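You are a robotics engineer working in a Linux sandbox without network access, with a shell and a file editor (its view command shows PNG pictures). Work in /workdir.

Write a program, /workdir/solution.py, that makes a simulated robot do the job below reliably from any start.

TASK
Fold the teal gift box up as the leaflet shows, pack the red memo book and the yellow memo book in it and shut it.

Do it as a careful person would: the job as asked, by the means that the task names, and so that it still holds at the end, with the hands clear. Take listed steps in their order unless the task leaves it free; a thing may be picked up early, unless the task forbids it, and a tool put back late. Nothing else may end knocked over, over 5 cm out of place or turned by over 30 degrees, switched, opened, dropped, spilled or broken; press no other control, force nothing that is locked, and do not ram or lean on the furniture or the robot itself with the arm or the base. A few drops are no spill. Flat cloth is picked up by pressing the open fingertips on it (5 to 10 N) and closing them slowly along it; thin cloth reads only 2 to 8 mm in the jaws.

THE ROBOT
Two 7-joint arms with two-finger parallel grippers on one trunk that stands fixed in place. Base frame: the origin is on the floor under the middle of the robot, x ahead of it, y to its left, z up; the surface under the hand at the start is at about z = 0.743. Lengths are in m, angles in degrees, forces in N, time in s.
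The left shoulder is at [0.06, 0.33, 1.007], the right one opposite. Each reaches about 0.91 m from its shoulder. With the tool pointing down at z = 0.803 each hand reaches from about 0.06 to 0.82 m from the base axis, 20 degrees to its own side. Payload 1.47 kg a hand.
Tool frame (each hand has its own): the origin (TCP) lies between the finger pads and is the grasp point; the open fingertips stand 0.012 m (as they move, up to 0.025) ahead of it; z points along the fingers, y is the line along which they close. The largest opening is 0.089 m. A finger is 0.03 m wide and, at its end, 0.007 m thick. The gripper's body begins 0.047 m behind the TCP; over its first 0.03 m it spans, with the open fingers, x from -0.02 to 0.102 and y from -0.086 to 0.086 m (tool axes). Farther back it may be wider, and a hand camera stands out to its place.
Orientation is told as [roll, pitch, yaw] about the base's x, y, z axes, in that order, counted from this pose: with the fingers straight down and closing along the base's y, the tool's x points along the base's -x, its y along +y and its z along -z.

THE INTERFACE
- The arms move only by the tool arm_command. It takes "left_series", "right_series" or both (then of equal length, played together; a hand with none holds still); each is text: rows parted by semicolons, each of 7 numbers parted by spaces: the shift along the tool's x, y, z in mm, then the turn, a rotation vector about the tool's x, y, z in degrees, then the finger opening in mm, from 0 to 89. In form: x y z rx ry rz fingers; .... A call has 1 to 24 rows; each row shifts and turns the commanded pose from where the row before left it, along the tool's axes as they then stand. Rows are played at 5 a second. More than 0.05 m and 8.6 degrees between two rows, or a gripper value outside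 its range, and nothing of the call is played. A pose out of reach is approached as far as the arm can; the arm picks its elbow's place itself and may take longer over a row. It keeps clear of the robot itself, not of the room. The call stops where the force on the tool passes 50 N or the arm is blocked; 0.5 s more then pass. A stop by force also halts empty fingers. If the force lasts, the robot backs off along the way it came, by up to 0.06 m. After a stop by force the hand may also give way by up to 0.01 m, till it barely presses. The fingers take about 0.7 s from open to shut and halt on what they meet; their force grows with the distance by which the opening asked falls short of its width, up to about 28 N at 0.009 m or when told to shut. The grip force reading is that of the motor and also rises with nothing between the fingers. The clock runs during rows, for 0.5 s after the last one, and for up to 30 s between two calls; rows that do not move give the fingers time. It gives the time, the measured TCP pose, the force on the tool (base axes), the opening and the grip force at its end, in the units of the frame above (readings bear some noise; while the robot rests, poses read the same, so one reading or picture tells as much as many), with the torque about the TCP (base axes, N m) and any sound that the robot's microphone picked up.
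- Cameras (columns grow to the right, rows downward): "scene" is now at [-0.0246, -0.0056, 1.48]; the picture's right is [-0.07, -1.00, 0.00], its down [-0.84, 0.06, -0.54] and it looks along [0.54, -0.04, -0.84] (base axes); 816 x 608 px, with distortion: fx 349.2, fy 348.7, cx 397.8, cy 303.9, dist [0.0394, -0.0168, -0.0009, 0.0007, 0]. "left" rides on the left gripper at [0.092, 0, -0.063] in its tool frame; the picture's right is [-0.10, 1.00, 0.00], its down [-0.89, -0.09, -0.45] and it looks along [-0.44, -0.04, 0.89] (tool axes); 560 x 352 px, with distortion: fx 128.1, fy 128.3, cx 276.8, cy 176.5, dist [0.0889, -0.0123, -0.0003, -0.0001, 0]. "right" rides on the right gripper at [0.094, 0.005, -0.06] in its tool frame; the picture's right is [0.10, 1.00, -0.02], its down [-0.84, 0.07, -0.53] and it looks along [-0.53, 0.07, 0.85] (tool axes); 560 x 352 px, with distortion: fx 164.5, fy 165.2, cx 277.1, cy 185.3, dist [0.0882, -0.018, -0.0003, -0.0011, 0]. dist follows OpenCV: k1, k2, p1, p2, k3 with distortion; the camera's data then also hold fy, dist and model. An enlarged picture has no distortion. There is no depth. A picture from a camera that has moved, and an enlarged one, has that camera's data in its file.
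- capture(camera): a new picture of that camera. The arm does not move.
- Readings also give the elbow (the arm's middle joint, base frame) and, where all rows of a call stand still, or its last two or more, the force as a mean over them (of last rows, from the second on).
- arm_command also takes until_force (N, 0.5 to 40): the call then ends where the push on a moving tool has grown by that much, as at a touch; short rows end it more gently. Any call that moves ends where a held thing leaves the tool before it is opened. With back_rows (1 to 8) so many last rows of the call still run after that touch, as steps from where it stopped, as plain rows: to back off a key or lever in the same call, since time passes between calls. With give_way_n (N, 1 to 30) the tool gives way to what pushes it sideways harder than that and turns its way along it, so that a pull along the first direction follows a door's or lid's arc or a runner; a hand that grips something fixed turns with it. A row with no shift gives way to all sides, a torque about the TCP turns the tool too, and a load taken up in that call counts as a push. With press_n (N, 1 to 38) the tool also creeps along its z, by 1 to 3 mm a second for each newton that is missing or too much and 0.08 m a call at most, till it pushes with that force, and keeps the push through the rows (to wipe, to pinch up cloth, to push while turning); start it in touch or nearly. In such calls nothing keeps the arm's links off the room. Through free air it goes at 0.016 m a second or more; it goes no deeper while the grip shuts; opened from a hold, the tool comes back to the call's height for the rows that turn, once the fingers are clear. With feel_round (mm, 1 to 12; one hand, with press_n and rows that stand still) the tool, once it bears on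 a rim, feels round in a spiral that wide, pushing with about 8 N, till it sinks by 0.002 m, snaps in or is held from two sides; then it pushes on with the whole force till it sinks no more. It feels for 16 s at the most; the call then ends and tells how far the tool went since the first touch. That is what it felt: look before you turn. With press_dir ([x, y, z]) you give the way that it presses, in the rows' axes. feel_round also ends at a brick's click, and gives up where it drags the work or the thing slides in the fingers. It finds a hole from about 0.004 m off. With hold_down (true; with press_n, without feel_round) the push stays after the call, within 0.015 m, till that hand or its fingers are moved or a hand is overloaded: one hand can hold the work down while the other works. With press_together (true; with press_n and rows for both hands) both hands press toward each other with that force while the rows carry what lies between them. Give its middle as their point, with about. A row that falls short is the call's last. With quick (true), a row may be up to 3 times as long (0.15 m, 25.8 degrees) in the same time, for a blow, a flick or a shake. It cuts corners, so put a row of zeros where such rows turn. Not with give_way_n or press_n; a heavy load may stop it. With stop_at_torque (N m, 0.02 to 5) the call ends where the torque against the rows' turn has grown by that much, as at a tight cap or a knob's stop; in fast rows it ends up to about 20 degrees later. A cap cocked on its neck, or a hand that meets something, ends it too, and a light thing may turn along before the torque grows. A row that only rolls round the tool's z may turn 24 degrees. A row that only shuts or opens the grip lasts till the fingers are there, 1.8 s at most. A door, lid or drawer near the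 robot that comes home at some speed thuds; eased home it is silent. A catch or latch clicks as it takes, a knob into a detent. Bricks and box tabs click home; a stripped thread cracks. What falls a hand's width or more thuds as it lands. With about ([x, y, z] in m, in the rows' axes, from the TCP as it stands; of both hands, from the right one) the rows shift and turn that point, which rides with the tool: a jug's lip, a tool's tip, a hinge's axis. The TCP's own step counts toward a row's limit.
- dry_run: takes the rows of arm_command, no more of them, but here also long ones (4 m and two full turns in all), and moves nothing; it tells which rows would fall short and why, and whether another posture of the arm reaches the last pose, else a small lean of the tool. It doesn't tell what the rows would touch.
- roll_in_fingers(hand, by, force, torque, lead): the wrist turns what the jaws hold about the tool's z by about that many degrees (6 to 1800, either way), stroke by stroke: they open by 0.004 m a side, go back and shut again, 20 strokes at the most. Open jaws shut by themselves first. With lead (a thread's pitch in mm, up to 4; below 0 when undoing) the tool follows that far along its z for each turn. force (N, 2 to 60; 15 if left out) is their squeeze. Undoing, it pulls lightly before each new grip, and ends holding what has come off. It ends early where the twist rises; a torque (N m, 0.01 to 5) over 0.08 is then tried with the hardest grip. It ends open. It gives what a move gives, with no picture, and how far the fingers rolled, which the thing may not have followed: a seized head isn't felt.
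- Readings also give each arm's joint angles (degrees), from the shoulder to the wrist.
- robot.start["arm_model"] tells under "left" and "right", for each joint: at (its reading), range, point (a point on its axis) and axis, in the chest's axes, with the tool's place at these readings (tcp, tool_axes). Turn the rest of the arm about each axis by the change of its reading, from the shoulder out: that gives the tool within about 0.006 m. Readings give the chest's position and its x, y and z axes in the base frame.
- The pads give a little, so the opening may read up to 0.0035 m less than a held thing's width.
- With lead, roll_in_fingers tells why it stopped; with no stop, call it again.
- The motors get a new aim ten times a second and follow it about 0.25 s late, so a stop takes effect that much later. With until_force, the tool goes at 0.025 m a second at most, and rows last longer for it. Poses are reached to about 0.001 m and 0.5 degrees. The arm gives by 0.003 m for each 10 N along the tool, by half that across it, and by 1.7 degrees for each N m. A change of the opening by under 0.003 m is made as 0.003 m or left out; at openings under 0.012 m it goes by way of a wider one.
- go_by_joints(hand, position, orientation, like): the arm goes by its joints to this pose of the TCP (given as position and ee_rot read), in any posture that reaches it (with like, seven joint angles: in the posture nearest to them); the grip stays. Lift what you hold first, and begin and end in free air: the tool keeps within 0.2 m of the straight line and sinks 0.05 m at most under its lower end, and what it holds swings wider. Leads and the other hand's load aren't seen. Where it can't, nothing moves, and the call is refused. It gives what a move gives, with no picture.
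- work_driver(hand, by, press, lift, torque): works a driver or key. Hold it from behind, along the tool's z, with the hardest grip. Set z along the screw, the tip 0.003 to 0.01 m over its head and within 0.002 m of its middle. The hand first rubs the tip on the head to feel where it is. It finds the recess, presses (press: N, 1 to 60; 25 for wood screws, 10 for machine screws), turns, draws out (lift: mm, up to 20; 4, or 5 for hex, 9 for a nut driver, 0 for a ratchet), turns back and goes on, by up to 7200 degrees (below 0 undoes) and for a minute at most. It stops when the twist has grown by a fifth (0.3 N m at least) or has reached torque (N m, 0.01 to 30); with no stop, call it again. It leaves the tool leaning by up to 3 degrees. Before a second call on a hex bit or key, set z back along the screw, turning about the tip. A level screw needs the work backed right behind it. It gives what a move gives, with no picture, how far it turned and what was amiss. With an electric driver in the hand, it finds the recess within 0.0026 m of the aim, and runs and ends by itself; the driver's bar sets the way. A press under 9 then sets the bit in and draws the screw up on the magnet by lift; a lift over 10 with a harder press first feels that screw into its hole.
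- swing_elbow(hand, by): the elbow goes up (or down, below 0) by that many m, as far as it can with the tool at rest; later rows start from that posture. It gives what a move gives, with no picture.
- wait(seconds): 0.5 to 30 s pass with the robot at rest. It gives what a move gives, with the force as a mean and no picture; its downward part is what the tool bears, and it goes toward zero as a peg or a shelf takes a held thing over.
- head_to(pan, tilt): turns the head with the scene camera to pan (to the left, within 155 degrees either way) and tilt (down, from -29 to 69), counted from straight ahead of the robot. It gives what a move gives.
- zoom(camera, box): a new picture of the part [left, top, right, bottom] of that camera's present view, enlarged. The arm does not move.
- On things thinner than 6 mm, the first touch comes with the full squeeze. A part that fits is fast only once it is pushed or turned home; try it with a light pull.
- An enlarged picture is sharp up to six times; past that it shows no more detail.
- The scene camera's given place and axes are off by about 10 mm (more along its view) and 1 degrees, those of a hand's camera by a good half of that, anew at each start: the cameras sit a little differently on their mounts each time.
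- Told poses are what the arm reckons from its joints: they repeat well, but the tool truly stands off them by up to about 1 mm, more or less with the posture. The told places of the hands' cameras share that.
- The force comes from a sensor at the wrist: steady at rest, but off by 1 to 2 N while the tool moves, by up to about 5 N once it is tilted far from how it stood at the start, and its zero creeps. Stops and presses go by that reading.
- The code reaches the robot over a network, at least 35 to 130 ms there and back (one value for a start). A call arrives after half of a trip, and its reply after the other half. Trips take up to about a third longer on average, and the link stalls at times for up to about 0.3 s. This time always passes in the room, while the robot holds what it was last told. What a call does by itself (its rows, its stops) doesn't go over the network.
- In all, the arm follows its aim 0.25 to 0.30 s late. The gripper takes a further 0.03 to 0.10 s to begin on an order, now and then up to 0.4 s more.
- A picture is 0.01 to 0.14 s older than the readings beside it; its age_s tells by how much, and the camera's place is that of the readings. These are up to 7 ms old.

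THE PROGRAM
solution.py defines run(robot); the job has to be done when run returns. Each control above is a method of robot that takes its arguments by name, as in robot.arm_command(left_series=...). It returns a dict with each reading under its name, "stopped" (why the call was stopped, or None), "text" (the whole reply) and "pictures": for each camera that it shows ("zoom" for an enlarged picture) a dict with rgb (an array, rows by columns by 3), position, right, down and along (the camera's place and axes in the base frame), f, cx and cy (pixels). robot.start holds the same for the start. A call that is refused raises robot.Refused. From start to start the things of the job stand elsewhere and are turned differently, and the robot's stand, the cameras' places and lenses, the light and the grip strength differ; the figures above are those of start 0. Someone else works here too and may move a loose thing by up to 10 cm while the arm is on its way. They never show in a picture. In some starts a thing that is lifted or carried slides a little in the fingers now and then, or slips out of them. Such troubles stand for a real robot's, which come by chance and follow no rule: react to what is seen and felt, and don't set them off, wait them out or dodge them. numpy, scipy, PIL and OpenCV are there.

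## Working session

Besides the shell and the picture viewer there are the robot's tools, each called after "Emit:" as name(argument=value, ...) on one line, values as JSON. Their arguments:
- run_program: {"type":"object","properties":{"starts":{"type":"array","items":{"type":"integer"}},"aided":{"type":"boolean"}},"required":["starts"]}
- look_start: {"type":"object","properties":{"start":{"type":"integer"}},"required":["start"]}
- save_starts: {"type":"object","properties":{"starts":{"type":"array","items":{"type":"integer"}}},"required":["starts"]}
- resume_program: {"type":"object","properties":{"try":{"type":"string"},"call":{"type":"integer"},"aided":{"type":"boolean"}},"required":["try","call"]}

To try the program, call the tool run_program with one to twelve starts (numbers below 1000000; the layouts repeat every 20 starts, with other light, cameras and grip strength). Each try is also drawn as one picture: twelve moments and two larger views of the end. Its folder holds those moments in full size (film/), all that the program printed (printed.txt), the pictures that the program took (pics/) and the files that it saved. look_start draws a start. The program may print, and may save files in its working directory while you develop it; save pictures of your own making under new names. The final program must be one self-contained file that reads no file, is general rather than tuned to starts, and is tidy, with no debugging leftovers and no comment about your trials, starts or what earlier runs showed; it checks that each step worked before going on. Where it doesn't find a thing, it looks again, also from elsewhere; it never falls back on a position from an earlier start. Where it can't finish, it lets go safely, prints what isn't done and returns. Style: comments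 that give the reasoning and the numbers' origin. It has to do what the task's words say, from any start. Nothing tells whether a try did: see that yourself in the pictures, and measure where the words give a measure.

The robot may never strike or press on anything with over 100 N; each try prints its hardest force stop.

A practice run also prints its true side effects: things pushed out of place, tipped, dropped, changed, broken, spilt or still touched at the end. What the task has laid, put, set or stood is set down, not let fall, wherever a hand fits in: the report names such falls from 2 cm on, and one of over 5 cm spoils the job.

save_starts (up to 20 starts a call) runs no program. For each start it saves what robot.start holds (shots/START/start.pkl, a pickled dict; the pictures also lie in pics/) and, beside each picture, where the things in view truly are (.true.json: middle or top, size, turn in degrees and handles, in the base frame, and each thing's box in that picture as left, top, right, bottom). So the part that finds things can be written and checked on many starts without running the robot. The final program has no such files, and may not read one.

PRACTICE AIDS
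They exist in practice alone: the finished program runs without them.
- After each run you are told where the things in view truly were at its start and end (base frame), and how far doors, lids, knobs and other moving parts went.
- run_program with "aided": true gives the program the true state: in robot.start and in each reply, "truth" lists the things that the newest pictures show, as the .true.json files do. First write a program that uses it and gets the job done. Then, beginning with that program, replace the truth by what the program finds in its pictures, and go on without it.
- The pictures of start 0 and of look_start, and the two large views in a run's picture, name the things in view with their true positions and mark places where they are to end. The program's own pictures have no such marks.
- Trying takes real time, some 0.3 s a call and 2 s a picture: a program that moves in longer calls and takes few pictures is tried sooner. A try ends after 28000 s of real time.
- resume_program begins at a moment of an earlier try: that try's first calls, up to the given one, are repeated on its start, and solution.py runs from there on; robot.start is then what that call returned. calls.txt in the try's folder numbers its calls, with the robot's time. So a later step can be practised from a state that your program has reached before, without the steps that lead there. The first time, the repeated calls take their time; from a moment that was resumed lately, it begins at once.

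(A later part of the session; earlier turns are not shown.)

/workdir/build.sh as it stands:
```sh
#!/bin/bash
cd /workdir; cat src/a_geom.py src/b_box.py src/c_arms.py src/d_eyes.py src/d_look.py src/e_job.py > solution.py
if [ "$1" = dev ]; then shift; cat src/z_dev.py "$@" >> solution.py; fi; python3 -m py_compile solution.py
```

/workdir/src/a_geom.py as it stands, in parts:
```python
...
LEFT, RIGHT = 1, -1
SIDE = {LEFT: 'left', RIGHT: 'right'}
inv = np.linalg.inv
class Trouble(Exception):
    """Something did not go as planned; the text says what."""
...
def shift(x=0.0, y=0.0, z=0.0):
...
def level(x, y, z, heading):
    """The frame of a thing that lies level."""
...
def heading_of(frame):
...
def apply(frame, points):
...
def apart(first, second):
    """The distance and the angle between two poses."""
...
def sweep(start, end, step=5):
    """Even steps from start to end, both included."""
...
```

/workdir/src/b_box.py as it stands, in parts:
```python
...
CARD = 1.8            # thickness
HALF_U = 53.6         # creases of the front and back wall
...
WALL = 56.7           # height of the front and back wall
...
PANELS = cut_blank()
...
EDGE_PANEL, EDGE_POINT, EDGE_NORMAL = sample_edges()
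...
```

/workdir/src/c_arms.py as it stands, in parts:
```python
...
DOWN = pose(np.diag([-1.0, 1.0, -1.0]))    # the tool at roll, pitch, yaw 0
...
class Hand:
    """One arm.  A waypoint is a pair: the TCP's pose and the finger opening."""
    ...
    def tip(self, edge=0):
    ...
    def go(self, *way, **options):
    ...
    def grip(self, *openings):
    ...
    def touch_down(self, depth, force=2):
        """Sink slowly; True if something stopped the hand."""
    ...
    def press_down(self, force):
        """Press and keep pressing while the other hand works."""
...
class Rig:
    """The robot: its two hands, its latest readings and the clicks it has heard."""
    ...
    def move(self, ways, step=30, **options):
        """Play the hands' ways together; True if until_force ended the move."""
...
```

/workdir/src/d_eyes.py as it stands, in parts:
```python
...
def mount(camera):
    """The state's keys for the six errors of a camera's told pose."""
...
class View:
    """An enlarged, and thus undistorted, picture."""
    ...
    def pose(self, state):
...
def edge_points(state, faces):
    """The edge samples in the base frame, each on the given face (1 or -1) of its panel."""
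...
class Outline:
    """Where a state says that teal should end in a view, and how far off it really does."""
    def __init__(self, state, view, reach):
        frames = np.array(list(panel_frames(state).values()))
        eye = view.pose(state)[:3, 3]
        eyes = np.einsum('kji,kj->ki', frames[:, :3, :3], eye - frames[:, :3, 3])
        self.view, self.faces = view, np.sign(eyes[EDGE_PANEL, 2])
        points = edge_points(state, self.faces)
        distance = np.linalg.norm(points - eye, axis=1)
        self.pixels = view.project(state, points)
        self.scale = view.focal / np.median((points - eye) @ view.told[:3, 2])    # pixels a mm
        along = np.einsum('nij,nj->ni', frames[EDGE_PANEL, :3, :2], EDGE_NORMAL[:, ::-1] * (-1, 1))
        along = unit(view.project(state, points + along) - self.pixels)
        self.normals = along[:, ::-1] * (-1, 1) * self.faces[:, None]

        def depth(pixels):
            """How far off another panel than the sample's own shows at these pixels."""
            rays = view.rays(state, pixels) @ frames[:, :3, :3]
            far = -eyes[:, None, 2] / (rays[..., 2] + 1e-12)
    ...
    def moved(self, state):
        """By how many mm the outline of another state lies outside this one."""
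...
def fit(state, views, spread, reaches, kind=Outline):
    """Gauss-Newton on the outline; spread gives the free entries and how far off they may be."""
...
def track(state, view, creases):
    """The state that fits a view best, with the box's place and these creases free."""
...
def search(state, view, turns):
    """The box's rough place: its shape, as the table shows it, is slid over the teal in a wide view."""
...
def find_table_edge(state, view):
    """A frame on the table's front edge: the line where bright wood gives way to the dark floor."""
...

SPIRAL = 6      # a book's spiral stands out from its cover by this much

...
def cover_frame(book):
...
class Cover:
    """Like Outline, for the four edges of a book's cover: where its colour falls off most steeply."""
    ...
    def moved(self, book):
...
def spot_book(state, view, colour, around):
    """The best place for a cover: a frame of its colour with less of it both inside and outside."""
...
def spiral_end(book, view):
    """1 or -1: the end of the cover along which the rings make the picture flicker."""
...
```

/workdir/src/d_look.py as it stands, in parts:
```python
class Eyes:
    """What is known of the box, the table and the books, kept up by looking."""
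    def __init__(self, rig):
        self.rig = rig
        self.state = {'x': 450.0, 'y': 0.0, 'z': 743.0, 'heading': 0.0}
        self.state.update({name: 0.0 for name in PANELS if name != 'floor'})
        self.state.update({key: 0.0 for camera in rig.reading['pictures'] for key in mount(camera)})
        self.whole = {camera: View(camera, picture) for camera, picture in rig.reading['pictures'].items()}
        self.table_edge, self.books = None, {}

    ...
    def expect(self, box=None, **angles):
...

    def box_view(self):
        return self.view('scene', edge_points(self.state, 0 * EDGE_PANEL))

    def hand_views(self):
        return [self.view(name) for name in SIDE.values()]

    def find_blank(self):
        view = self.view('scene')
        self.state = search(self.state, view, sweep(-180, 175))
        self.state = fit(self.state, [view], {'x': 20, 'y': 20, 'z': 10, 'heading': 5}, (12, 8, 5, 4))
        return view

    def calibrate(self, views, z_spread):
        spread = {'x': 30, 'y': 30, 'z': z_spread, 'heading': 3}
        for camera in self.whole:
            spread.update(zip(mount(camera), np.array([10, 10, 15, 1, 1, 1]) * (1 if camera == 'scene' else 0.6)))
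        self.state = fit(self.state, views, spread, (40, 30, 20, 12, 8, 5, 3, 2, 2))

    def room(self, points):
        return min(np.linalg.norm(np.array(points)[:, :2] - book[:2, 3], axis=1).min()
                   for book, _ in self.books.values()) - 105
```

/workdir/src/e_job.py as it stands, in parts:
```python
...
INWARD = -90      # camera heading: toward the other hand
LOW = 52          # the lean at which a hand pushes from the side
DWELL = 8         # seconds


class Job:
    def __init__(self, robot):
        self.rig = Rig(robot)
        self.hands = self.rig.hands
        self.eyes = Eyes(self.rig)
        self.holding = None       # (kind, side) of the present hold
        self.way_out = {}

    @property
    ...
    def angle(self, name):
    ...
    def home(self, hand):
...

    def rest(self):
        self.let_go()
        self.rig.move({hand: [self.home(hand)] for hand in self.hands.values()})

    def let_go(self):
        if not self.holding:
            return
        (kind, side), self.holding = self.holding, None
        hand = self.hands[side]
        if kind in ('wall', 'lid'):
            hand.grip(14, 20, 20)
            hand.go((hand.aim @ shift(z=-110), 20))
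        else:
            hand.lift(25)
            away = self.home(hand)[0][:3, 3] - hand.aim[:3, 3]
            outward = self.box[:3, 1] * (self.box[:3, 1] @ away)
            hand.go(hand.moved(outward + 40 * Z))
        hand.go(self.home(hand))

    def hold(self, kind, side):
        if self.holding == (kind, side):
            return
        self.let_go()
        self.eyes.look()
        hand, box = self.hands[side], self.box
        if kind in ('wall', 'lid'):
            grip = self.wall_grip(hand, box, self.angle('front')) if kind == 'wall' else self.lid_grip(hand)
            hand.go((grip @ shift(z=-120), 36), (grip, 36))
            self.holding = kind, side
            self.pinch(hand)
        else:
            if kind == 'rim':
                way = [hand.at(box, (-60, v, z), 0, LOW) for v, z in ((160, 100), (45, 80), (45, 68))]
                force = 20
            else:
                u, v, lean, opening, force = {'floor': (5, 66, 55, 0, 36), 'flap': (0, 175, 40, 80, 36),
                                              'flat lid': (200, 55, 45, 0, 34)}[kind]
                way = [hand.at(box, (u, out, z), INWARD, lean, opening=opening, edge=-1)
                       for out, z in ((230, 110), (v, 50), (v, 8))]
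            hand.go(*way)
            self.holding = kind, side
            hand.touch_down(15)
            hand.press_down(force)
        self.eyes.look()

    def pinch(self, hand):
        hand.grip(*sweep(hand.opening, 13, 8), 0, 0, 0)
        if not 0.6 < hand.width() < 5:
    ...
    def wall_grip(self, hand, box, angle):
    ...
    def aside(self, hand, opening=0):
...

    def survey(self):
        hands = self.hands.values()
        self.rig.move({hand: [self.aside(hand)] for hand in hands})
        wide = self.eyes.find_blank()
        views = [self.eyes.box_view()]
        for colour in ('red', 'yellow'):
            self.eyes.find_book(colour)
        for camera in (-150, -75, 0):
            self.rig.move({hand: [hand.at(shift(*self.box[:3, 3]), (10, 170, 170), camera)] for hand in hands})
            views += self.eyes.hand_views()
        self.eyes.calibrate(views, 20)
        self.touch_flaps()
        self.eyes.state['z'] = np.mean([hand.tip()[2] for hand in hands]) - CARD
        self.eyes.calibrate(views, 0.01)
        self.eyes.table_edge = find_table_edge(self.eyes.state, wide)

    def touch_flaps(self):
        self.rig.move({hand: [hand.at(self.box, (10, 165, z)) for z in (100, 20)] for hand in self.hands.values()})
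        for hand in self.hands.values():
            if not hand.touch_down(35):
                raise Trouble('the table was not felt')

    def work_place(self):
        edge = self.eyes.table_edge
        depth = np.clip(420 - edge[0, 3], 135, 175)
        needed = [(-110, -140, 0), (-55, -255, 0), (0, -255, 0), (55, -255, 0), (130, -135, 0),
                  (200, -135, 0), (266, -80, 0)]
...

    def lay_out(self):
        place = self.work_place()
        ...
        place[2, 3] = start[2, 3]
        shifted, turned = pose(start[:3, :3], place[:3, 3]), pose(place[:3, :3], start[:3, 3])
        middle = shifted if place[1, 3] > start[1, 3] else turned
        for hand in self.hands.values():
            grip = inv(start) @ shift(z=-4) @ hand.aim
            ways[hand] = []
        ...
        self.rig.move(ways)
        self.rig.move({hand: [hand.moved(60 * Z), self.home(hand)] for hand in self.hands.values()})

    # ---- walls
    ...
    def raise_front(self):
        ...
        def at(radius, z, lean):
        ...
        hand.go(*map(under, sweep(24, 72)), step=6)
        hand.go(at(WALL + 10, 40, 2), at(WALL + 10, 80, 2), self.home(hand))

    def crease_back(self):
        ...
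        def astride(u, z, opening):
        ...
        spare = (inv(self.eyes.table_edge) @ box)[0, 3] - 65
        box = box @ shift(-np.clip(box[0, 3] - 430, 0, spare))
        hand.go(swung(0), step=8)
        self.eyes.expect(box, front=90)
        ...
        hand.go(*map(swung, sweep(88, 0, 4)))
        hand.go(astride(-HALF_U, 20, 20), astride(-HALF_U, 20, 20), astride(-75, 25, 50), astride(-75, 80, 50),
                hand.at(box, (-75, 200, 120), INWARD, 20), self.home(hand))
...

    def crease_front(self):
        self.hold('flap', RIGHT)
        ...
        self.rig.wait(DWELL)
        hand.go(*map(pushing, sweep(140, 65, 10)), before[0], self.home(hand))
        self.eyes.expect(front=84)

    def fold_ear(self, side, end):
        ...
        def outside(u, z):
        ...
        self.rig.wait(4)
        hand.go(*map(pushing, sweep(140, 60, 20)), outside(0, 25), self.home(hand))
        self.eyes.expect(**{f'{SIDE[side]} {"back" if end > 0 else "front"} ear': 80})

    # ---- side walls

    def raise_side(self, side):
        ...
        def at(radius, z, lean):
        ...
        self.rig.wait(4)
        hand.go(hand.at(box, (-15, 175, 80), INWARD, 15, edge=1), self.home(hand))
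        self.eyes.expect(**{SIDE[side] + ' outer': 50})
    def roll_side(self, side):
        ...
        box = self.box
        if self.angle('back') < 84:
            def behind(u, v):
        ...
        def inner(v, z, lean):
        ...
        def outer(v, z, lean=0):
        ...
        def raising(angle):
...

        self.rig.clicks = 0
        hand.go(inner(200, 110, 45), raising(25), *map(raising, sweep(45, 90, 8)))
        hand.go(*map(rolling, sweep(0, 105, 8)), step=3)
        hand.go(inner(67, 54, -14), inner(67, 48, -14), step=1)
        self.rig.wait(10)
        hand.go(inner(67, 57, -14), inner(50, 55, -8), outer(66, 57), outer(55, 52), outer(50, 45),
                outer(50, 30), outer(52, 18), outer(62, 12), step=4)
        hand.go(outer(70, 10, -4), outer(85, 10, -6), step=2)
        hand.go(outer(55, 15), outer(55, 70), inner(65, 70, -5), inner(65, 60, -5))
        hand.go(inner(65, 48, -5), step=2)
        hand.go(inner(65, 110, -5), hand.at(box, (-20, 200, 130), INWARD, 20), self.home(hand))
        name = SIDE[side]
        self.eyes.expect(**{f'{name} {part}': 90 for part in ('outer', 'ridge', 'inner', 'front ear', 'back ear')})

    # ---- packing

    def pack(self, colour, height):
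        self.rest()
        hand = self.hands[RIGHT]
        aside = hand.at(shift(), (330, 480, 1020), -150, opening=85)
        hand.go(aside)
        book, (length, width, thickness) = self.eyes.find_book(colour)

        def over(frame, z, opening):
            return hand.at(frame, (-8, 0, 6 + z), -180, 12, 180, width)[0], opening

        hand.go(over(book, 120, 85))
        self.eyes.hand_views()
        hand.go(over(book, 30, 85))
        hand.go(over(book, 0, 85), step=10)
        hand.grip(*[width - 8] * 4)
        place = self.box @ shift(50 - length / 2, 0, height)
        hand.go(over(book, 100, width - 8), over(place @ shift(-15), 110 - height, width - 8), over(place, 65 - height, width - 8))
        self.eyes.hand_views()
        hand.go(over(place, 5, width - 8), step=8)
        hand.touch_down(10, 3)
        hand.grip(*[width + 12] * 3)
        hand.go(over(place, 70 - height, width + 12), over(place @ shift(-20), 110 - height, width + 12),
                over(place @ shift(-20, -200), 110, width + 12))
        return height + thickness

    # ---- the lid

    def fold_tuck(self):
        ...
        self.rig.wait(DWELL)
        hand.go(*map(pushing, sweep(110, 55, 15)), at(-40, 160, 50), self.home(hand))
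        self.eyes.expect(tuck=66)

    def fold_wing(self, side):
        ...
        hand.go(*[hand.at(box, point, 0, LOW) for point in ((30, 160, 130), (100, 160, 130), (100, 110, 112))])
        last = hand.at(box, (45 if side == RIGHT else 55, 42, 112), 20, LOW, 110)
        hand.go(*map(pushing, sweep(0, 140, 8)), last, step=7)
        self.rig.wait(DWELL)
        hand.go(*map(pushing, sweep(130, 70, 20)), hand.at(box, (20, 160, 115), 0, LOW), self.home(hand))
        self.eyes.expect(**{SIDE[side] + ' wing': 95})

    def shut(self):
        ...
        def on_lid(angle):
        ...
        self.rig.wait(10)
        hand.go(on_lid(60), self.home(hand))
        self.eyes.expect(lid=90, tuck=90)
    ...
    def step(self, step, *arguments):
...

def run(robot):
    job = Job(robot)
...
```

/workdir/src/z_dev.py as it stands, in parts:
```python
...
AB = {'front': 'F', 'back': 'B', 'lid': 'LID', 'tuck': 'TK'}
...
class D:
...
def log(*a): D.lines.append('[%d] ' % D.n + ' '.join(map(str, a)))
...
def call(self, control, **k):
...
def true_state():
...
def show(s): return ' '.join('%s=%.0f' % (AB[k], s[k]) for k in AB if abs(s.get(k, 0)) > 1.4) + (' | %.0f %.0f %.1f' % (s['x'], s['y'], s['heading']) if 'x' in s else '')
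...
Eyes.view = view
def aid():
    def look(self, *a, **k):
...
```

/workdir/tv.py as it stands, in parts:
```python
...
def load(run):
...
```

```bash
cd /workdir && python3 - <<'EOF'
s=open('src/d_eyes.py').read()
s=s.replace("SPIRAL = 6      # a book's spiral stands out from its cover by this much","SPIRAL = 8      # a book's spiral stands out from its cover by this much")
open('src/d_eyes.py','w').write(s)
s=open('src/d_look.py').read()
a=s.index("    def box_view(self):")
s=s[:a]+'''    def box_view(self):
        return self.view('scene', edge_points({**self.state, 'lid': 0}, 0 * EDGE_PANEL))

    def find_blank(self):
        for pan in (None, 0, 30, -30):
            if pan is not None:
                self.rig.call('head_to', pan=pan, tilt=55)
                self.whole['scene'] = View('scene', self.rig.call('capture', camera='scene')['pictures']['scene'])
            view = self.view('scene')
            state = search(self.state, view, sweep(-180, 175))
            state = fit(state, [view], {'x': 20, 'y': 20, 'z': 10, 'heading': 5}, (12, 8, 5, 4))
            if Outline(state, view, 4).match > 0.6:
                self.state = state
                return view
        raise Trouble('the flat box was not found')

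    def calibrate(self, views, z_spread):
        spread = {'x': 30, 'y': 30, 'z': z_spread, 'heading': 3}
        for camera in self.whole:
            spread.update(zip(mount(camera), np.array([10, 10, 15, 1, 1, 1]) * (1 if camera == 'scene' else 0.6)))
        state = fit(self.state, views, spread, (60, 45, 30, 20, 12, 8, 5, 3, 2, 2))
        if min(Outline(state, view, 2).match for view in views) < 0.65:
            raise Trouble('the cameras disagree about the box')
        self.state = state

    def look(self):
        for _ in range(2):
            view = self.box_view()
            state = track(self.state, view, self.creases)
            if Outline(state, view, 2).match < 0.8:
                self.state = search(self.state, self.view('scene'), sweep(-60, 60))
                view = self.box_view()
                state = max(state, track(self.state, view, self.creases), key=lambda s: Outline(s, view, 2).hits)
            if Outline(state, view, 2).match > 0.6:
                self.state = state
                return
        raise Trouble('the box cannot be made out')

    def see_book(self, colour, view):
        book = spot_book(self.state, view, colour, (520, -100))
        book = fit(book, [view], {'x': 5, 'y': 5, 'heading': 8, 'length': 5, 'width': 4}, (7, 5, 3), Cover)
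        if Cover(book, view, 4).match < 0.45:
            return None
        self.books[colour] = book
        return book

    def table_view(self):
        return self.view('scene', [(x, y, self.state['z']) for x in (300, 780) for y in (-400, 250)])

    def room(self, points):
        return min([np.linalg.norm(np.array(points)[:, :2] - (book['x'], book['y']), axis=1).min()
                    for book in self.books.values()], default=1000) - 105


'''
s=s.replace("""        self.state.update({name: 0.0 for name in PANELS if name != 'floor'})
""","""        self.creases = [name for name in PANELS if name != 'floor']
        self.state.update({name: 0.0 for name in self.creases})
""")
open('src/d_look.py','w').write(s)

s=open('src/e_job.py').read()
def rep(a,b,n=1):
    global s
    assert s.count(a)>=1,a
    s=s.replace(a,b)
def between(a,b,new):
    global s
    i=s.index(a); j=s.index(b,i); s=s[:i]+new+s[j:]
rep("        self.way_out = {}\n","        self.place = None\n        self.packed, self.pile = [], CARD\n        self.trial = 0\n")
between("    def rest(self):","    def let_go",'''    def go_home(self, hand, *way):
        hand.go(*way, self.home(hand))
        if self.rig.reading[hand.name + '_elbow'][2] < 1.28:
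            self.rig.call('swing_elbow', hand=hand.name, by=0.3)
            hand.aim = hand.pose()

    def back_out(self):
        holder = self.holding[1] if self.holding else LEFT
        for side in (-holder, holder):
            hand = self.hands[side]
            if self.holding and side == holder:
                self.let_go()
            elif apart(hand.pose(), self.home(hand)[0])[0] > 30:
                hand.aim = hand.pose()
                if hand.width() > 0.6:
                    hand.grip(*[min(hand.width() + 16, 89)] * 3)
                hand.go((hand.aim @ shift(z=-110), hand.opening), step=10)
                self.go_home(hand)

''')
rep("""            hand.go(hand.moved(outward + 40 * Z))
        hand.go(self.home(hand))""","""            hand.go(hand.moved(outward + 40 * Z))
        self.go_home(hand)""")
rep("""        self.let_go()
        self.eyes.look()
        hand, box = self.hands[side], self.box""","""        if self.holding:
            self.let_go()
            self.eyes.look()
        hand, box = self.hands[side], self.box""")
rep("""            hand.press_down(force)
        self.eyes.look()
""","""            hand.press_down(force)
        self.eyes.look()
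        if apart(box, self.box)[0] > 15:
            raise Trouble('the box has moved')
""")
between("    def survey(self):","    def work_place",'''    def survey(self):
        hands = self.hands.values()
        self.rig.move({hand: [self.aside(hand)] for hand in hands})
        wide, table = self.eyes.find_blank(), self.eyes.table_view()
        views = [self.eyes.box_view()]
        for camera in (-150, -75, 0):
            self.rig.move({hand: [hand.at(shift(*self.box[:3, 3]), (10, 170, 170), camera)] for hand in hands})
            views += [self.eyes.view(hand.name) for hand in hands]
        self.eyes.calibrate(views, 20)
        self.rig.move({hand: [hand.at(self.box, (10, 165, 20))] for hand in hands})
        if not all([hand.touch_down(40) for hand in hands]):
            raise Trouble('the table was not felt')
        self.eyes.state['z'] = np.mean([hand.tip()[2] for hand in hands]) - CARD
        self.rig.move({hand: [hand.moved(60 * Z)] for hand in hands})
        for hand in hands:
            self.go_home(hand)
        self.eyes.calibrate(views + [self.eyes.box_view()], 0.01)
        self.eyes.table_edge = find_table_edge(self.eyes.state, wide)
        for colour in BOOKS:
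            if not self.eyes.see_book(colour, table):
                self.find_book(colour)
        self.place = self.work_place()

''')
between("    def lay_out(self):","        shifted, turned",'''    def in_place(self, distance=30, angle=8):
        return np.all(np.less(apart(self.box, self.place), (distance, angle)))

    def lay_out(self):
        if not self.in_place(10, 3):
            self.drag()
        self.check(self.in_place(12, 4), 'the blank did not follow the fingers')

    def put_back(self):
        if self.place is None or self.in_place():
            return
        if max(self.angle('left outer'), self.angle('right outer')) < 10:
            self.drag()
        elif self.angle('lid') < 15:
            self.slide(LEFT)

    def slide(self, side):
        self.hold('wall', side)
        hand = self.hands[side]
        hand.go((self.wall_grip(hand, self.place, 88) @ shift(z=2), 0), step=8)
        self.eyes.expect(self.place, front=88)
        self.eyes.look()

    def drag(self):
        self.let_go()
        start, place, ways = self.box, self.place, {}
        self.rig.move({hand: [hand.at(start, (10, 165, z)) for z in (60, CARD + 4)] for hand in self.hands.values()})
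''')
rep("shift(z=-4) @ hand.aim","shift(z=-9) @ hand.aim")
rep("""        self.rig.move({hand: [hand.moved(60 * Z), self.home(hand)] for hand in self.hands.values()})
""","""        self.rig.move({hand: [hand.moved(60 * Z)] for hand in self.hands.values()})
        self.eyes.expect(place)
        for hand in self.hands.values():
            self.go_home(hand)
        self.eyes.look()
""")
rep("""        hand.go(at(WALL + 10, 40, 2), at(WALL + 10, 80, 2), self.home(hand))
""","""        self.go_home(hand, at(WALL + 10, 40, 2), at(WALL + 10, 80, 2))
        self.check_crease('front', 33, 20)
""")
rep("""        box = box @ shift(-np.clip(box[0, 3] - 430, 0, spare))
""","""        box = self.place = box @ shift(-np.clip(box[0, 3] - 430, 0, spare))
""")
between("        hand.go(astride(-HALF_U, 20, 20), astride","    def crease_front",'''        self.eyes.expect(back=70)
        self.hold('flap', RIGHT)
        self.go_home(hand, astride(-HALF_U, 20, 20), astride(-HALF_U, 20, 20), astride(-75, 25, 50),
                     astride(-75, 80, 50), hand.at(box, (-75, 200, 120), INWARD, 20))
        self.eyes.expect(front=42)
        self.check_crease('back', 70, 55)

''')
rep("""        hand.go(*map(pushing, sweep(140, 65, 10)), before[0], self.home(hand))
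        self.eyes.expect(front=84)
""","""        self.go_home(hand, *map(pushing, sweep(140, 65, 10)), before[0])
        self.check_crease('front', 84, 72)
""")
between("        hand.go(*map(pushing, sweep(140, 60, 20))","    # ---- side walls",'''        self.go_home(hand, *map(pushing, sweep(140, 60, 20)), outside(0, 25))
        self.check_crease(f'{SIDE[side]} {"back" if end > 0 else "front"} ear', 80, 62)

''')
between("        hand.go(hand.at(box, (-15, 175, 80)","        if self.angle('back') < 84",'''        self.go_home(hand, hand.at(box, (-15, 175, 80), INWARD, 15, edge=1))
        self.check_crease(SIDE[side] + ' outer', 50, 30)

    def roll_side(self, side):
        room = self.eyes.room([self.place[:3, 3]]) - 150
        self.place = self.place @ shift(y=-np.clip(self.place[1, 3] - 120, 0, max(room, 0)))
        self.slide(-side)
        hand, box, name = self.hands[side], self.box, SIDE[side]
''')
between("        self.rig.clicks = 0","    # ---- the lid",'''        self.rig.clicks = 0
        if self.angle(name + ' outer') < 80:
            hand.go(inner(200, 110, 45), raising(25), *map(raising, sweep(45, 90, 8)))
            hand.go(*map(rolling, sweep(0, 105, 8)), step=3)
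            hand.go(inner(67, 54, -14), inner(67, 48, -14), step=1)
            self.rig.wait(10)
            hand.go(inner(67, 57, -14), inner(50, 55, -8), outer(66, 57), outer(55, 52), outer(50, 45),
                    outer(50, 30), step=4)
        else:
            hand.go(hand.at(box, (-20, 200, 130), INWARD, 20), inner(65, 110, -5), outer(50, 70))
        for force in (15, 19, 23):
            hand.go(outer(52, 18), outer(62, 9), step=4)
            hand.go(outer(70, 9, -4), outer(105, 13, -6), step=2, until_force=force)
            self.rig.wait(2)
            hand.go(outer(55, 15), outer(55, 70), inner(65, 70, -5), inner(65, 60, -5), step=12)
            hand.go(inner(65, 48, -5), step=2)
            hand.go(inner(65, 70, -5))
            if self.rig.clicks:
                break
            hand.go(outer(50, 70))
        self.go_home(hand, inner(65, 110, -5), hand.at(box, (-20, 200, 130), INWARD, 20))
        parts = [f'{name} {part}' for part in ('outer', 'ridge', 'inner', 'front ear', 'back ear')]
        self.eyes.expect(**dict.fromkeys(parts, 90), back=87)
        self.check(self.rig.clicks, 'the tabs did not click into their slots')
        self.eyes.creases = [crease for crease in self.eyes.creases if crease not in parts]
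        self.eyes.look()

    # ---- packing

    def find_book(self, colour):
        hand = self.hands[RIGHT]
        hand.go(self.aside(hand))
        book = self.eyes.see_book(colour, self.eyes.table_view())
        for place in ((400, 300), (550, 300), (550, 100), (400, 100)):
            if not book:
                hand.go(hand.at(shift(z=self.box[2, 3]), (*place, 260), -150, opening=89))
                book = self.eyes.see_book(colour, self.eyes.view(hand.name))
        self.check(book, f'the {colour} book was not found')
        return book

    def finger_room(self, book):
        others = [other for colour, other in self.eyes.books.items() if colour != book['colour']]
        gaps = [50]
        for other in others:
            rim = Cover.RIM * (other['length'] + SPIRAL, other['width'] + 4, 0)
            along, across, _ = np.abs(apply(inv(cover_frame(book)) @ cover_frame(other), rim)).T
            gaps += list(across[along < 30] - book['width'] / 2)
        return min(gaps)

    def over_book(self, cover, height, opening):
        width = self.book['width']
        return self.hands[RIGHT].at(cover, (-8, 0, height - 10), -180, 12, 180, width)[0], width + opening

    def pick_book(self, colour):
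        hand = self.hands[RIGHT]
        book = self.eyes.books[colour]
        for _ in range(4):
            self.book = book = {**book, 'heading': (book['heading'] + 170) % 180 - 170}
            views = []
            for height in (130, 45):
                hand.go(self.over_book(cover_frame(book), height, 16))
                views.append(self.eyes.view(hand.name))
            spread = {'x': 6, 'y': 6, 'z': 5, 'heading': 5, 'length': 4, 'width': 3}
            book = fit(book, views, spread, (10, 7, 5, 3), Cover)
            if min(Cover(book, view, 4).match for view in views) > 0.55:
                break
            hand.go(hand.moved(130 * Z))
            book = self.find_book(colour)
        else:
            raise Trouble(f'the {colour} book cannot be made out from close by')
        self.book, cover = book, cover_frame(book)
        book['spiral'] = spiral_end(book, views[0])
        opening = np.clip(2 * (self.finger_room(book) - 13), 7, 16)
        hand.go(self.over_book(cover, 18, opening))
        hand.go(self.over_book(cover, 0, opening), step=3, until_force=4)
        self.check(hand.tip()[2] < book['z'] - 5, 'a finger came down on something')
        hand.grip(*[book['width'] - 8] * 4)
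        return inv(hand.pose()) @ cover

    def carry(self, *way, **options):
        hand = self.hands[RIGHT]
        touched = hand.go(*way, **options)
        self.check(hand.width() > self.book['width'] - 5, 'the book is not in the fingers')
        return touched

    def is_inside(self, book):
        return np.all(np.abs(apply(inv(self.box), cover_frame(book)[:3, 3])) < (25, 55, 45))

    def pack(self):
        self.let_go()
        hand = self.hands[RIGHT]
        books = [self.find_book(colour) for colour in BOOKS if colour not in self.packed]
        colour = max(books, key=lambda book: min(self.finger_room(book), 20))['colour']
        if not self.is_inside(self.eyes.books[colour]):
            self.lay_in(self.pick_book(colour))
        self.pile += 0.29 * self.eyes.books.pop(colour)['width']
        self.packed.append(colour)
        self.go_home(hand, hand.at(self.box, (-40, 230, 130), -150, 12, 180))
        self.eyes.look()

    def lay_in(self, held):
        hand, book = self.hands[RIGHT], self.book
        self.carry(hand.moved(30 * Z), step=8)
        self.carry(self.over_book(self.box @ shift(-30, -230), 105, -8))
        self.eyes.look()
        top = self.pile + 0.29 * book['width']
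        bed = shift(2.5 - book['spiral'] * SPIRAL / 2)
        self.carry(self.over_book(self.box @ shift(-20), 105, -8), self.over_book(self.box @ bed, 86, -8))
        view, cover = self.eyes.view(hand.name), hand.pose() @ held
        book.update(x=cover[0, 3], y=cover[1, 3], z=cover[2, 3], heading=heading_of(cover))
        book.update(fit(book, [view], {'x': 5, 'y': 2, 'z': 3, 'heading': 1, 'pitch': 5}, (10, 7, 5, 3), Cover))
        self.eyes.state = fit(self.eyes.state, [view], {'x': 3, 'y': 3, 'heading': 2}, (10, 6, 3, 2))
        miss = ((self.box @ bed)[:3, 3] - cover_frame(book)[:3, 3]) * (1, 1, 0)
        self.carry(hand.moved(miss))
        start = hand.aim
        for along in (0, -3, 3, -6, 6):
            hand.go((shift(*along * self.box[:3, 0]) @ start, hand.opening))
            hand.go(hand.moved((top - 6 - book['z']) * Z), step=3, until_force=3)
            if start[2, 3] - hand.pose()[2, 3] > book['z'] - top - 12:
                break
        hand.grip(*[book['width'] + 12] * 3)
        hand.go((start, hand.opening), self.over_book(self.box @ shift(-20), 115, 12))
        book.update(x=book['x'] + miss[0], y=book['y'] + miss[1], z=top, pitch=0)
        view = self.eyes.view(hand.name)
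        book.update(fit(book, [view], {'x': 5, 'y': 5, 'z': 3, 'heading': 5, 'pitch': 3}, (10, 7, 5, 3), Cover))

''')
rep("""        hand.go(*map(pushing, sweep(110, 55, 15)), at(-40, 160, 50), self.home(hand))
        self.eyes.expect(tuck=66)
""","""        self.go_home(hand, *map(pushing, sweep(110, 55, 15)), at(-40, 160, 50))
        self.check_crease('tuck', 66, 50)
""")
rep("""        hand.go(*map(pushing, sweep(130, 70, 20)), hand.at(box, (20, 160, 115), 0, LOW), self.home(hand))
        self.eyes.expect(**{SIDE[side] + ' wing': 95})
""","""        self.go_home(hand, *map(pushing, sweep(130, 70, 20)), hand.at(box, (20, 160, 115), 0, LOW))
        self.check_crease(SIDE[side] + ' wing', 95, 88)
""")
rep("45 if side == RIGHT else 55, 42","50 + 4 * self.trial, 42")
between("        hand.go(on_lid(60), self.home(hand))","def run(robot)",'''        self.go_home(hand, on_lid(60))
        self.eyes.expect(tuck=88)
        self.check_crease('lid', 90, 85)

    # ---- the whole

    @staticmethod
    def check(fine, otherwise):
        if not fine:
            raise Trouble(otherwise)

    def check_crease(self, name, usual, least):
        self.eyes.expect(**{name: usual})
        self.eyes.look()
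        self.check(self.angle(name) > least, f'the {name} crease stands at {self.angle(name):.0f} degrees')

    def steps(self):
        return [(self.survey,), (self.lay_out,), (self.raise_front,), (self.crease_back,), (self.crease_front,),
                *[(self.fold_ear, side, end) for side in SIDE for end in (-1, 1)],
                (self.raise_side, RIGHT), (self.raise_side, LEFT), (self.roll_side, LEFT), (self.roll_side, RIGHT),
                (self.pack,), (self.pack,),
                (self.fold_tuck,), (self.fold_wing, RIGHT), (self.fold_wing, LEFT), (self.shut,)]

    def attempt(self, step, *arguments):
        for self.trial in range(TRIALS):
            try:
                if self.trial:
                    self.back_out()
                    if self.place is not None:
                        self.eyes.look()
                self.put_back()
                return step(*arguments)
            except Trouble:
                if self.trial == TRIALS - 1:
                    raise


''')
rep("DWELL = 8         # seconds\n","DWELL = 8         # seconds\nTRIALS = 3\nBOOKS = ('red', 'yellow')\n")
open('src/e_job.py','w').write(s)

s=open('src/z_dev.py').read()
a=s.index("def aid():")
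s=s[:a]+'''_look = Eyes.look
def look(self):
    n = len(D.views); _look(self); t = true_state(); s = self.state; D.views[-1]['after'] = dict(s)
    bad = ' '.join('%s %.0f/%.0f' % (AB.get(k, k), s[k], t[k]) for k in t if abs(s[k] - t[k]) > (2.6 if k in 'xy' else 5) and (k in self.creases or k not in AB))
    if bad or len(D.views) > n + 1: log('  look', len(D.views) - n, bad)
Eyes.look = look
def trouble(self, *a):
    Exception.__init__(self, *a); c = D.calls[-1]; log('TROUBLE', c['where'], a[0][:110], show(true_state()))
Trouble.__init__ = trouble
def saved(job):
    e = job.eyes
    return pickle.dumps(dict(job={k: v for k, v in vars(job).items() if k not in ('rig', 'hands', 'eyes')}, eyes={k: v for k, v in vars(e).items() if k not in ('rig', 'whole')},
        whole={k: (v.told, v.focal, v.centre, v.teal.shape) for k, v in e.whole.items()}, hands={s: (h.aim, h.opening) for s, h in job.hands.items()}, reading={k: v for k, v in job.rig.reading.items() if k not in ('pictures', 'truth')}, n=D.n))
def restored(robot, blob):
    d = pickle.loads(blob); job = Job.__new__(Job); rig = job.rig = Rig.__new__(Rig); rig.robot, rig.reading, rig.clicks = robot, d['reading'], 0
    job.hands = rig.hands = {s: Hand(rig, s) for s in SIDE}
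    for s, h in job.hands.items(): h.aim, h.opening = d['hands'][s]
    e = job.eyes = Eyes.__new__(Eyes); e.rig = rig; vars(e).update(d['eyes']); vars(job).update(d['job']); D.n = d['n']
    e.whole = {k: View(k, dict(rgb=np.zeros((*sh, 3)), right=T[:3, 0], down=T[:3, 1], along=T[:3, 2], position=T[:3, 3] / 1000, f=f, cx=c[0], cy=c[1])) for k, (T, f, c, sh) in d['whole'].items()}
    return job
BLOB = None; FIRST = 0; LAST = 99; EXTRA = None
def run(robot):
    job = restored(robot, BLOB) if BLOB else Job(robot)
    try:
        for i, (f, *a) in enumerate(job.steps()):
            if isinstance(f, str): f, *a = a
            if not FIRST <= i <= LAST: continue
            D.marks.append((i, D.n, saved(job))); job.attempt(f, *a)
            log(i, f.__name__, *a, '|', show({k: v for k, v in job.eyes.state.items() if k in job.eyes.creases or k not in AB}), 't=%.0f' % job.rig.reading['clock'])
            if i == 0: log('  true', show(true_state()), 'z %.1f' % job.eyes.state['z'], D.truth.get('teal gift box', {}).get('foot_top_z'), 'place', job.place[:2, 3], heading_of(job.place).round())
        if EXTRA: EXTRA(job)
    except Trouble as e: job.eyes.box_view()
    except Exception: log(traceback.format_exc())
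    open('log.txt', 'w').write('\\n'.join(D.lines) + '\\n'); pickle.dump(dict(calls=D.calls, views=D.views, marks=D.marks), open('log.pkl', 'wb'))
    print(D.lines[-1][:100])
'''
open('src/z_dev.py','w').write(s)
EOF
cat > res.py <<'EOF'
# res.py RUN STEP [LAST] [extra.py]: build a dev solution that resumes at that step; prints try and call
import sys,glob,pickle,subprocess
d=glob.glob('/workdir/runs/'+sys.argv[1]+'*')[0]; i,n,b=[m for m in pickle.load(open(d+'/log.pkl','rb'))['marks'] if m[0]==int(sys.argv[2])][0]
open('/tmp/res.py','w').write('BLOB = %r\nFIRST = %d\nLAST = %s\n'%(b,i,sys.argv[3] if len(sys.argv)>3 else 99))
subprocess.run(['/workdir/build.sh','dev','/tmp/res.py']+sys.argv[4:]); print(d.split('/')[-1],n,open(d+'/calls.txt').read().split('\n')[n-1:n+1])
EOF
cat > mock.py <<'EOF'
# smoke test: replays the pictures of a run, with a robot that goes where it is told
import sys; from tv import *
exec(open('/workdir/src/e_job.py').read())
V=load('066'); S=pickle.load(open('/workdir/shots/12/start.pkl','rb'))
class R:
    start=S; Refused=KeyError; t=0; n=0
    def __init__(s): s.r={k:v for k,v in S.items() if k!='pictures'}
    def arm_command(s,**k):
        s.n+=1
        for h in job.hands.values():
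            s.r[h.name+'_position']=h.aim[:3,3]/1000; s.r[h.name+'_ee_rot']=Rotation.from_matrix((h.aim@DOWN)[:3,:3]).as_euler('xyz',degrees=True); s.r[h.name+'_gripper_width']=(h.opening+(8 if 40<h.opening<50 else 2))/1000
        s.t+=.5+.2*max(v.count(';')+1 for a,v in k.items() if 'series' in a)
        return {**s.r,'text':'','stopped':'as much as was asked' if 'until_force' in k else None}
    def wait(s,seconds): s.t+=seconds; return {**s.r,'text':'heard: click'}
    def swing_elbow(s,**k): return {**s.r,'text':''}
r=R(); job=Job(r); e=job.eyes; e.state=dict(V[14]['state']); e.look=lambda:None; e.table_edge=level(290,0,735,-4); job.place=job.box@shift(20)
e.view=lambda c,*a: mk([m for m in V if m['n']==(4 if c=='scene' else 190)][0])
Job.check=staticmethod(lambda f,w: None if f else print('  check:',w))
for f,*a in job.steps()[1:]:
    if isinstance(f,str): f,*a=a
    try: f(*a)
    except Trouble as x: print('  trouble',x)
    print(f.__name__,a,r.n,round(r.t),end='; ')
EOF
./build.sh dev && python3 mock.py
```

```text
lay_out [] 6 12; raise_front [] 17 43; crease_back [] 39 111; crease_front [] 42 132; fold_ear [1, -1] 46 147; fold_ear [1, 1] 50 163; fold_ear [-1, -1] 60 191; fold_ear [-1, 1] 64 207; raise_side [-1] 72 236; raise_side [1] 85 276; roll_side [1] 99 333; roll_side [-1] 115 390; Traceback (most recent call last):
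  File "/workdir/mock.py", line 21, in <module>
    try: f(*a)
         ~^^^^
  File "<string>", line 442, in pack
  File "<string>", line 459, in lay_in
  File "<string>", line 444, in fit
  File "<string>", line 426, in __init__
  File "<string>", line 383, in sample
cv2.error: OpenCV(4.12.0) /io/opencv/modules/imgproc/src/imgwarp.cpp:1703: error: (-215:Assertion failed) !_map1.empty() in function 'remap'
```

```bash
cd /workdir && sed -i 's|self.scale = view.focal / np.median((points - eye) @ view.told\[:3, 2\])    # pixels a mm|self.scale = view.focal / max(np.median((points - eye) @ view.told[:3, 2]), 50)    # pixels a mm|' src/d_eyes.py && ./build.sh dev && python3 mock.py | tail -c 400
```

```text
lay_out [] 6 12; raise_front [] 17 43; crease_back [] 39 111; crease_front [] 42 132; fold_ear [1, -1] 46 147; fold_ear [1, 1] 50 163; fold_ear [-1, -1] 60 191; fold_ear [-1, 1] 64 207; raise_side [-1] 72 236; raise_side [1] 85 276; roll_side [1] 99 333; roll_side [-1] 115 390; pack [] 143 456; pack [] 167 514; fold_tuck [] 172 538; fold_wing [-1] 176 558; fold_wing [1] 186 590; shut [] 196 624; 
```

Emit:
run_program(starts=[1,4,19], aided=true)

```text
start 1: the program ran to its end; ended at 825 s after 319 calls; force stops 0; side effects: gift box front is still touched; picture: runs/067_start1/film.png
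truly, at the start (base frame, m): teal gift box middle [0.309, 0.206, 0.748], turned -83.0 degrees; red memo book middle [0.508, -0.054, 0.763], turned -58.0 degrees; teal gift box inside top [0.313, 0.206, 0.749], turned -83.0 degrees; yellow memo book middle [0.513, -0.189, 0.763], turned 14.0 degrees; stock board middle [0.498, -0.135, 0.751], turned 0.0 degrees; teal gift box back wall middle [0.39, 0.215, 0.748], turned to -0.0 degrees (shut 90.0, open 0.0); teal gift box left back ear middle [0.376, 0.316, 0.748], turned to 0.0 degrees (shut 90.0, open 0.0); teal gift box right inner wall middle [0.329, 0.036, 0.748], turned to 0.0 degrees (shut 90.0, open 0.0); teal gift box lid middle [0.47, 0.225, 0.748], turned to -0.0 degrees (shut 90.0, open 0.0); teal gift box left lid wing middle [0.461, 0.318, 0.748], turned to 0.0 degrees (shut 90.0, open 0.0); teal gift box left outer wall middle [0.296, 0.315, 0.748], turned to -0.0 degrees (shut 90.0, open 0.0); teal gift box left wall top middle [0.292, 0.345, 0.748], turned to 0.0 degrees (shut 90.0, open 0.0); teal gift box right wall top middle [0.325, 0.066, 0.748], turned to 0.0 degrees (shut 90.0, open 0.0); teal gift box right back ear middle [0.4, 0.114, 0.748], turned to 0.0 degrees (shut 90.0, open 0.0); teal gift box left inner wall middle [0.289, 0.375, 0.748], turned to 0.0 degrees (shut 90.0, open 0.0); teal gift box right lid wing middle [0.483, 0.132, 0.748], turned to 0.0 degrees (shut 90.0, open 0.0)
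truly, at the end (base frame, m): teal gift box middle [0.387, 0.177, 0.748], turned -85.0 degrees; red memo book middle [0.394, 0.177, 0.756], turned 97.0 degrees; teal gift box inside top [0.391, 0.177, 0.749], turned -85.0 degrees; yellow memo book middle [0.394, 0.177, 0.772], turned 96.0 degrees; teal gift box right front ear middle [0.365, 0.096, 0.774], turned to 89.5 degrees (shut 90.0, open 0.0); teal gift box right wall top middle [0.395, 0.098, 0.805], turned to 90.9 degrees (shut 90.0, open 0.0); teal gift box right lid wing middle [0.407, 0.109, 0.847], turned to 99.0 degrees (shut 90.0, open 0.0); teal gift box right inner wall middle [0.394, 0.101, 0.777], turned to 89.0 degrees (shut 90.0, open 0.0); teal gift box right outer wall middle [0.395, 0.096, 0.776], turned to 89.6 degrees (shut 90.0, open 0.0); teal gift box front wall middle [0.335, 0.172, 0.776], turned to 91.3 degrees (shut 90.0, open 0.0); teal gift box right back ear middle [0.424, 0.101, 0.774], turned to 89.5 degrees (shut 90.0, open 0.0); teal gift box lid middle [0.42, 0.18, 0.853], turned to 21.1 degrees (shut 90.0, open 0.0); teal gift box tuck flap middle [0.379, 0.176, 0.915], turned to 36.0 degrees (shut 90.0, open 0.0); teal gift box back wall middle [0.44, 0.181, 0.776], turned to 91.0 degrees (shut 90.0, open 0.0); teal gift box left front ear middle [0.351, 0.252, 0.774], turned to 89.5 degrees (shut 90.0, open 0.0); teal gift box left wall top middle [0.38, 0.255, 0.805], turned to 94.6 degrees (shut 90.0, open 0.0)
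truly, parts that move: teal gift box back wall turns from 90 (shut) to 0 (open) degrees: -0 at the start, -0 to 142.4 on the way, 91 at the end; teal gift box left back ear turns from 90 (shut) to 0 (open) degrees: 0 at the start, 0 to 140.6 on the way, 89.5 at the end; teal gift box right inner wall turns from 90 (shut) to 0 (open) degrees: 0 at the start, -0.3 to 96 on the way, 89 at the end; teal gift box lid turns from 90 (shut) to 0 (open) degrees: -0 at the start, -1.6 to 42.8 on the way, 21.1 at the end; teal gift box left lid wing turns from 90 (shut) to 0 (open) degrees: 0 at the start, -3.6 to 19.2 on the way, 16.8 at the end; teal gift box left outer wall turns from 90 (shut) to 0 (open) degrees: -0 at the start, -2.3 to 94.5 on the way, 89.6 at the end; teal gift box left wall top turns from 90 (shut) to 0 (open) degrees: 0 at the start, -0.5 to 98.7 on the way, 94.6 at the end; teal gift box right wall top turns from 90 (shut) to 0 (open) degrees: 0 at the start, -0.4 to 104 on the way, 90.9 at the end
[318] TROUBLE ['fold_wing:1180', 'check_crease:1225'] the left wing crease stands at 0 degrees F=91

start 4: the program ran to its end; ended at 23 s after 17 calls; force stops 0; side effects: none; picture: runs/067_start4/film.png
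truly, at the start (base frame, m): teal gift box middle [0.353, 0.274, 0.747], turned -71.0 degrees; red memo book middle [0.455, 0.006, 0.763], turned -43.0 degrees; teal gift box inside top [0.357, 0.275, 0.748], turned -71.0 degrees; yellow memo book middle [0.508, -0.121, 0.763], turned -162.0 degrees; stock board middle [0.49, -0.072, 0.75], turned -155.0 degrees; teal gift box right inner wall middle [0.408, 0.112, 0.747], turned to 0.0 degrees (shut 90.0, open 0.0); teal gift box lid middle [0.508, 0.326, 0.747], turned to -0.0 degrees (shut 90.0, open 0.0); teal gift box left lid wing middle [0.479, 0.415, 0.747], turned to 0.0 degrees (shut 90.0, open 0.0); teal gift box back wall middle [0.431, 0.3, 0.747], turned to -0.0 degrees (shut 90.0, open 0.0); teal gift box left back ear middle [0.397, 0.396, 0.747], turned to 0.0 degrees (shut 90.0, open 0.0); teal gift box right wall top middle [0.398, 0.141, 0.747], turned to 0.0 degrees (shut 90.0, open 0.0); teal gift box tuck flap middle [0.581, 0.35, 0.747], turned to -0.0 degrees (shut 90.0, open 0.0); teal gift box right lid wing middle [0.539, 0.237, 0.747], turned to 0.0 degrees (shut 90.0, open 0.0); teal gift box left outer wall middle [0.318, 0.377, 0.747], turned to -0.0 degrees (shut 90.0, open 0.0); teal gift box right back ear middle [0.462, 0.203, 0.747], turned to 0.0 degrees (shut 90.0, open 0.0); teal gift box right outer wall middle [0.388, 0.17, 0.747], turned to -0.0 degrees (shut 90.0, open 0.0)
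truly, at the end (base frame, m): teal gift box middle [0.353, 0.274, 0.747], turned -71.0 degrees; red memo book middle [0.455, 0.006, 0.763], turned -43.0 degrees; teal gift box inside top [0.357, 0.275, 0.748], turned -71.0 degrees; yellow memo book middle [0.508, -0.121, 0.763], turned -162.0 degrees; stock board middle [0.49, -0.072, 0.75], turned -155.0 degrees; teal gift box left back ear middle [0.397, 0.396, 0.747], turned to 0.0 degrees (shut 90.0, open 0.0); teal gift box left lid wing middle [0.479, 0.415, 0.747], turned to 0.0 degrees (shut 90.0, open 0.0); teal gift box left wall top middle [0.309, 0.407, 0.747], turned to 0.0 degrees (shut 90.0, open 0.0); teal gift box left inner wall middle [0.299, 0.435, 0.747], turned to 0.0 degrees (shut 90.0, open 0.0); teal gift box left outer wall middle [0.318, 0.377, 0.747], turned to -0.0 degrees (shut 90.0, open 0.0); teal gift box back wall middle [0.431, 0.3, 0.747], turned to -0.0 degrees (shut 90.0, open 0.0); teal gift box lid middle [0.508, 0.326, 0.747], turned to -0.0 degrees (shut 90.0, open 0.0); teal gift box left front ear middle [0.245, 0.344, 0.747], turned to -0.0 degrees (shut 90.0, open 0.0); teal gift box tuck flap middle [0.581, 0.35, 0.747], turned to -0.0 degrees (shut 90.0, open 0.0); teal gift box front wall middle [0.276, 0.248, 0.747], turned to 0.0 degrees (shut 90.0, open 0.0); bone folder middle [0.811, -0.16, 0.749], turned -67.0 degrees
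truly, parts that move: teal gift box right inner wall turns from 90 (shut) to 0 (open) degrees: 0 at the start, 0 to 0 on the way, 0 at the end; teal gift box lid turns from 90 (shut) to 0 (open) degrees: -0 at the start, -0 to -0 on the way, -0 at the end; teal gift box left lid wing turns from 90 (shut) to 0 (open) degrees: 0 at the start, 0 to 0 on the way, 0 at the end; teal gift box back wall turns from 90 (shut) to 0 (open) degrees: -0 at the start, -0 to -0 on the way, -0 at the end; teal gift box left back ear turns from 90 (shut) to 0 (open) degrees: 0 at the start, 0 to 0 on the way, 0 at the end; teal gift box right wall top turns from 90 (shut) to 0 (open) degrees: 0 at the start, 0 to 0 on the way, 0 at the end; teal gift box tuck flap turns from 90 (shut) to 0 (open) degrees: -0 at the start, -0 to -0 on the way, -0 at the end; teal gift box right lid wing turns from 90 (shut) to 0 (open) degrees: 0 at the start, 0 to 0 on the way, 0 at the end
[16] TROUBLE ['attempt:1239', 'back_out:719'] the arm stopped: out of reach  | 353 274 19.0

start 19: the program ran to its end; ended at 42 s after 27 calls; force stops 0; side effects: gift box left inner is still touched; picture: runs/067_start19/film.png
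truly, at the start (base frame, m): teal gift box middle [0.562, 0.19, 0.746], turned -71.0 degrees; red memo book middle [0.592, -0.061, 0.763], turned -163.0 degrees; teal gift box inside top [0.566, 0.191, 0.747], turned -71.0 degrees; yellow memo book middle [0.607, -0.19, 0.763], turned -158.0 degrees; stock board middle [0.592, -0.141, 0.75], turned 11.0 degrees; teal gift box left front ear middle [0.453, 0.26, 0.746], turned to -0.0 degrees (shut 90.0, open 0.0); teal gift box left outer wall middle [0.527, 0.293, 0.746], turned to -0.0 degrees (shut 90.0, open 0.0); teal gift box right front ear middle [0.519, 0.067, 0.746], turned to -0.0 degrees (shut 90.0, open 0.0); teal gift box left wall top middle [0.517, 0.323, 0.746], turned to 0.0 degrees (shut 90.0, open 0.0); teal gift box front wall middle [0.485, 0.163, 0.746], turned to 0.0 degrees (shut 90.0, open 0.0); teal gift box left inner wall middle [0.507, 0.351, 0.746], turned to 0.0 degrees (shut 90.0, open 0.0); teal gift box right inner wall middle [0.617, 0.028, 0.746], turned to 0.0 degrees (shut 90.0, open 0.0); teal gift box left back ear middle [0.605, 0.312, 0.746], turned to 0.0 degrees (shut 90.0, open 0.0); teal gift box right wall top middle [0.607, 0.057, 0.746], turned to 0.0 degrees (shut 90.0, open 0.0); teal gift box back wall middle [0.64, 0.216, 0.746], turned to -0.0 degrees (shut 90.0, open 0.0); teal gift box right outer wall middle [0.597, 0.086, 0.746], turned to -0.0 degrees (shut 90.0, open 0.0)
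truly, at the end (base frame, m): teal gift box middle [0.565, 0.271, 0.746], turned -72.0 degrees; red memo book middle [0.592, -0.061, 0.763], turned -163.0 degrees; teal gift box inside top [0.569, 0.272, 0.747], turned -72.0 degrees; yellow memo book middle [0.607, -0.19, 0.763], turned -158.0 degrees; teal gift box left inner wall middle [0.512, 0.433, 0.746], turned to 0.1 degrees (shut 90.0, open 0.0); teal gift box left wall top middle [0.521, 0.405, 0.746], turned to -0.1 degrees (shut 90.0, open 0.0); teal gift box left outer wall middle [0.531, 0.375, 0.746], turned to -0.0 degrees (shut 90.0, open 0.0); teal gift box right inner wall middle [0.618, 0.109, 0.746], turned to 0.1 degrees (shut 90.0, open 0.0); teal gift box right wall top middle [0.608, 0.138, 0.746], turned to -0.0 degrees (shut 90.0, open 0.0); teal gift box left back ear middle [0.61, 0.393, 0.746], turned to 0.0 degrees (shut 90.0, open 0.0); teal gift box right outer wall middle [0.599, 0.167, 0.746], turned to -0.0 degrees (shut 90.0, open 0.0); teal gift box left front ear middle [0.457, 0.343, 0.746], turned to 0.0 degrees (shut 90.0, open 0.0); teal gift box right back ear middle [0.673, 0.199, 0.746], turned to 0.0 degrees (shut 90.0, open 0.0); teal gift box right front ear middle [0.52, 0.15, 0.746], turned to 0.0 degrees (shut 90.0, open 0.0); teal gift box left lid wing middle [0.692, 0.411, 0.746], turned to 0.0 degrees (shut 90.0, open 0.0); teal gift box back wall middle [0.643, 0.297, 0.746], turned to -0.0 degrees (shut 90.0, open 0.0)
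truly, parts that move: teal gift box left front ear turns from 90 (shut) to 0 (open) degrees: -0 at the start, -0 to -0 on the way, 0 at the end; teal gift box left outer wall turns from 90 (shut) to 0 (open) degrees: -0 at the start, -0 to -0 on the way, -0 at the end; teal gift box right front ear turns from 90 (shut) to 0 (open) degrees: -0 at the start, -0 to -0 on the way, 0 at the end; teal gift box left wall top turns from 90 (shut) to 0 (open) degrees: 0 at the start, -0.1 to 0 on the way, -0.1 at the end; teal gift box front wall turns from 90 (shut) to 0 (open) degrees: 0 at the start, 0 to 0 on the way, -0 at the end; teal gift box left inner wall turns from 90 (shut) to 0 (open) degrees: 0 at the start, 0 to 0.1 on the way, 0.1 at the end; teal gift box right inner wall turns from 90 (shut) to 0 (open) degrees: 0 at the start, 0 to 0.1 on the way, 0.1 at the end; teal gift box left back ear turns from 90 (shut) to 0 (open) degrees: 0 at the start, 0 to 0 on the way, 0 at the end
[26] TROUBLE ['attempt:1239', 'back_out:719'] the arm stopped: out of reach  | 565 271 18.0
```

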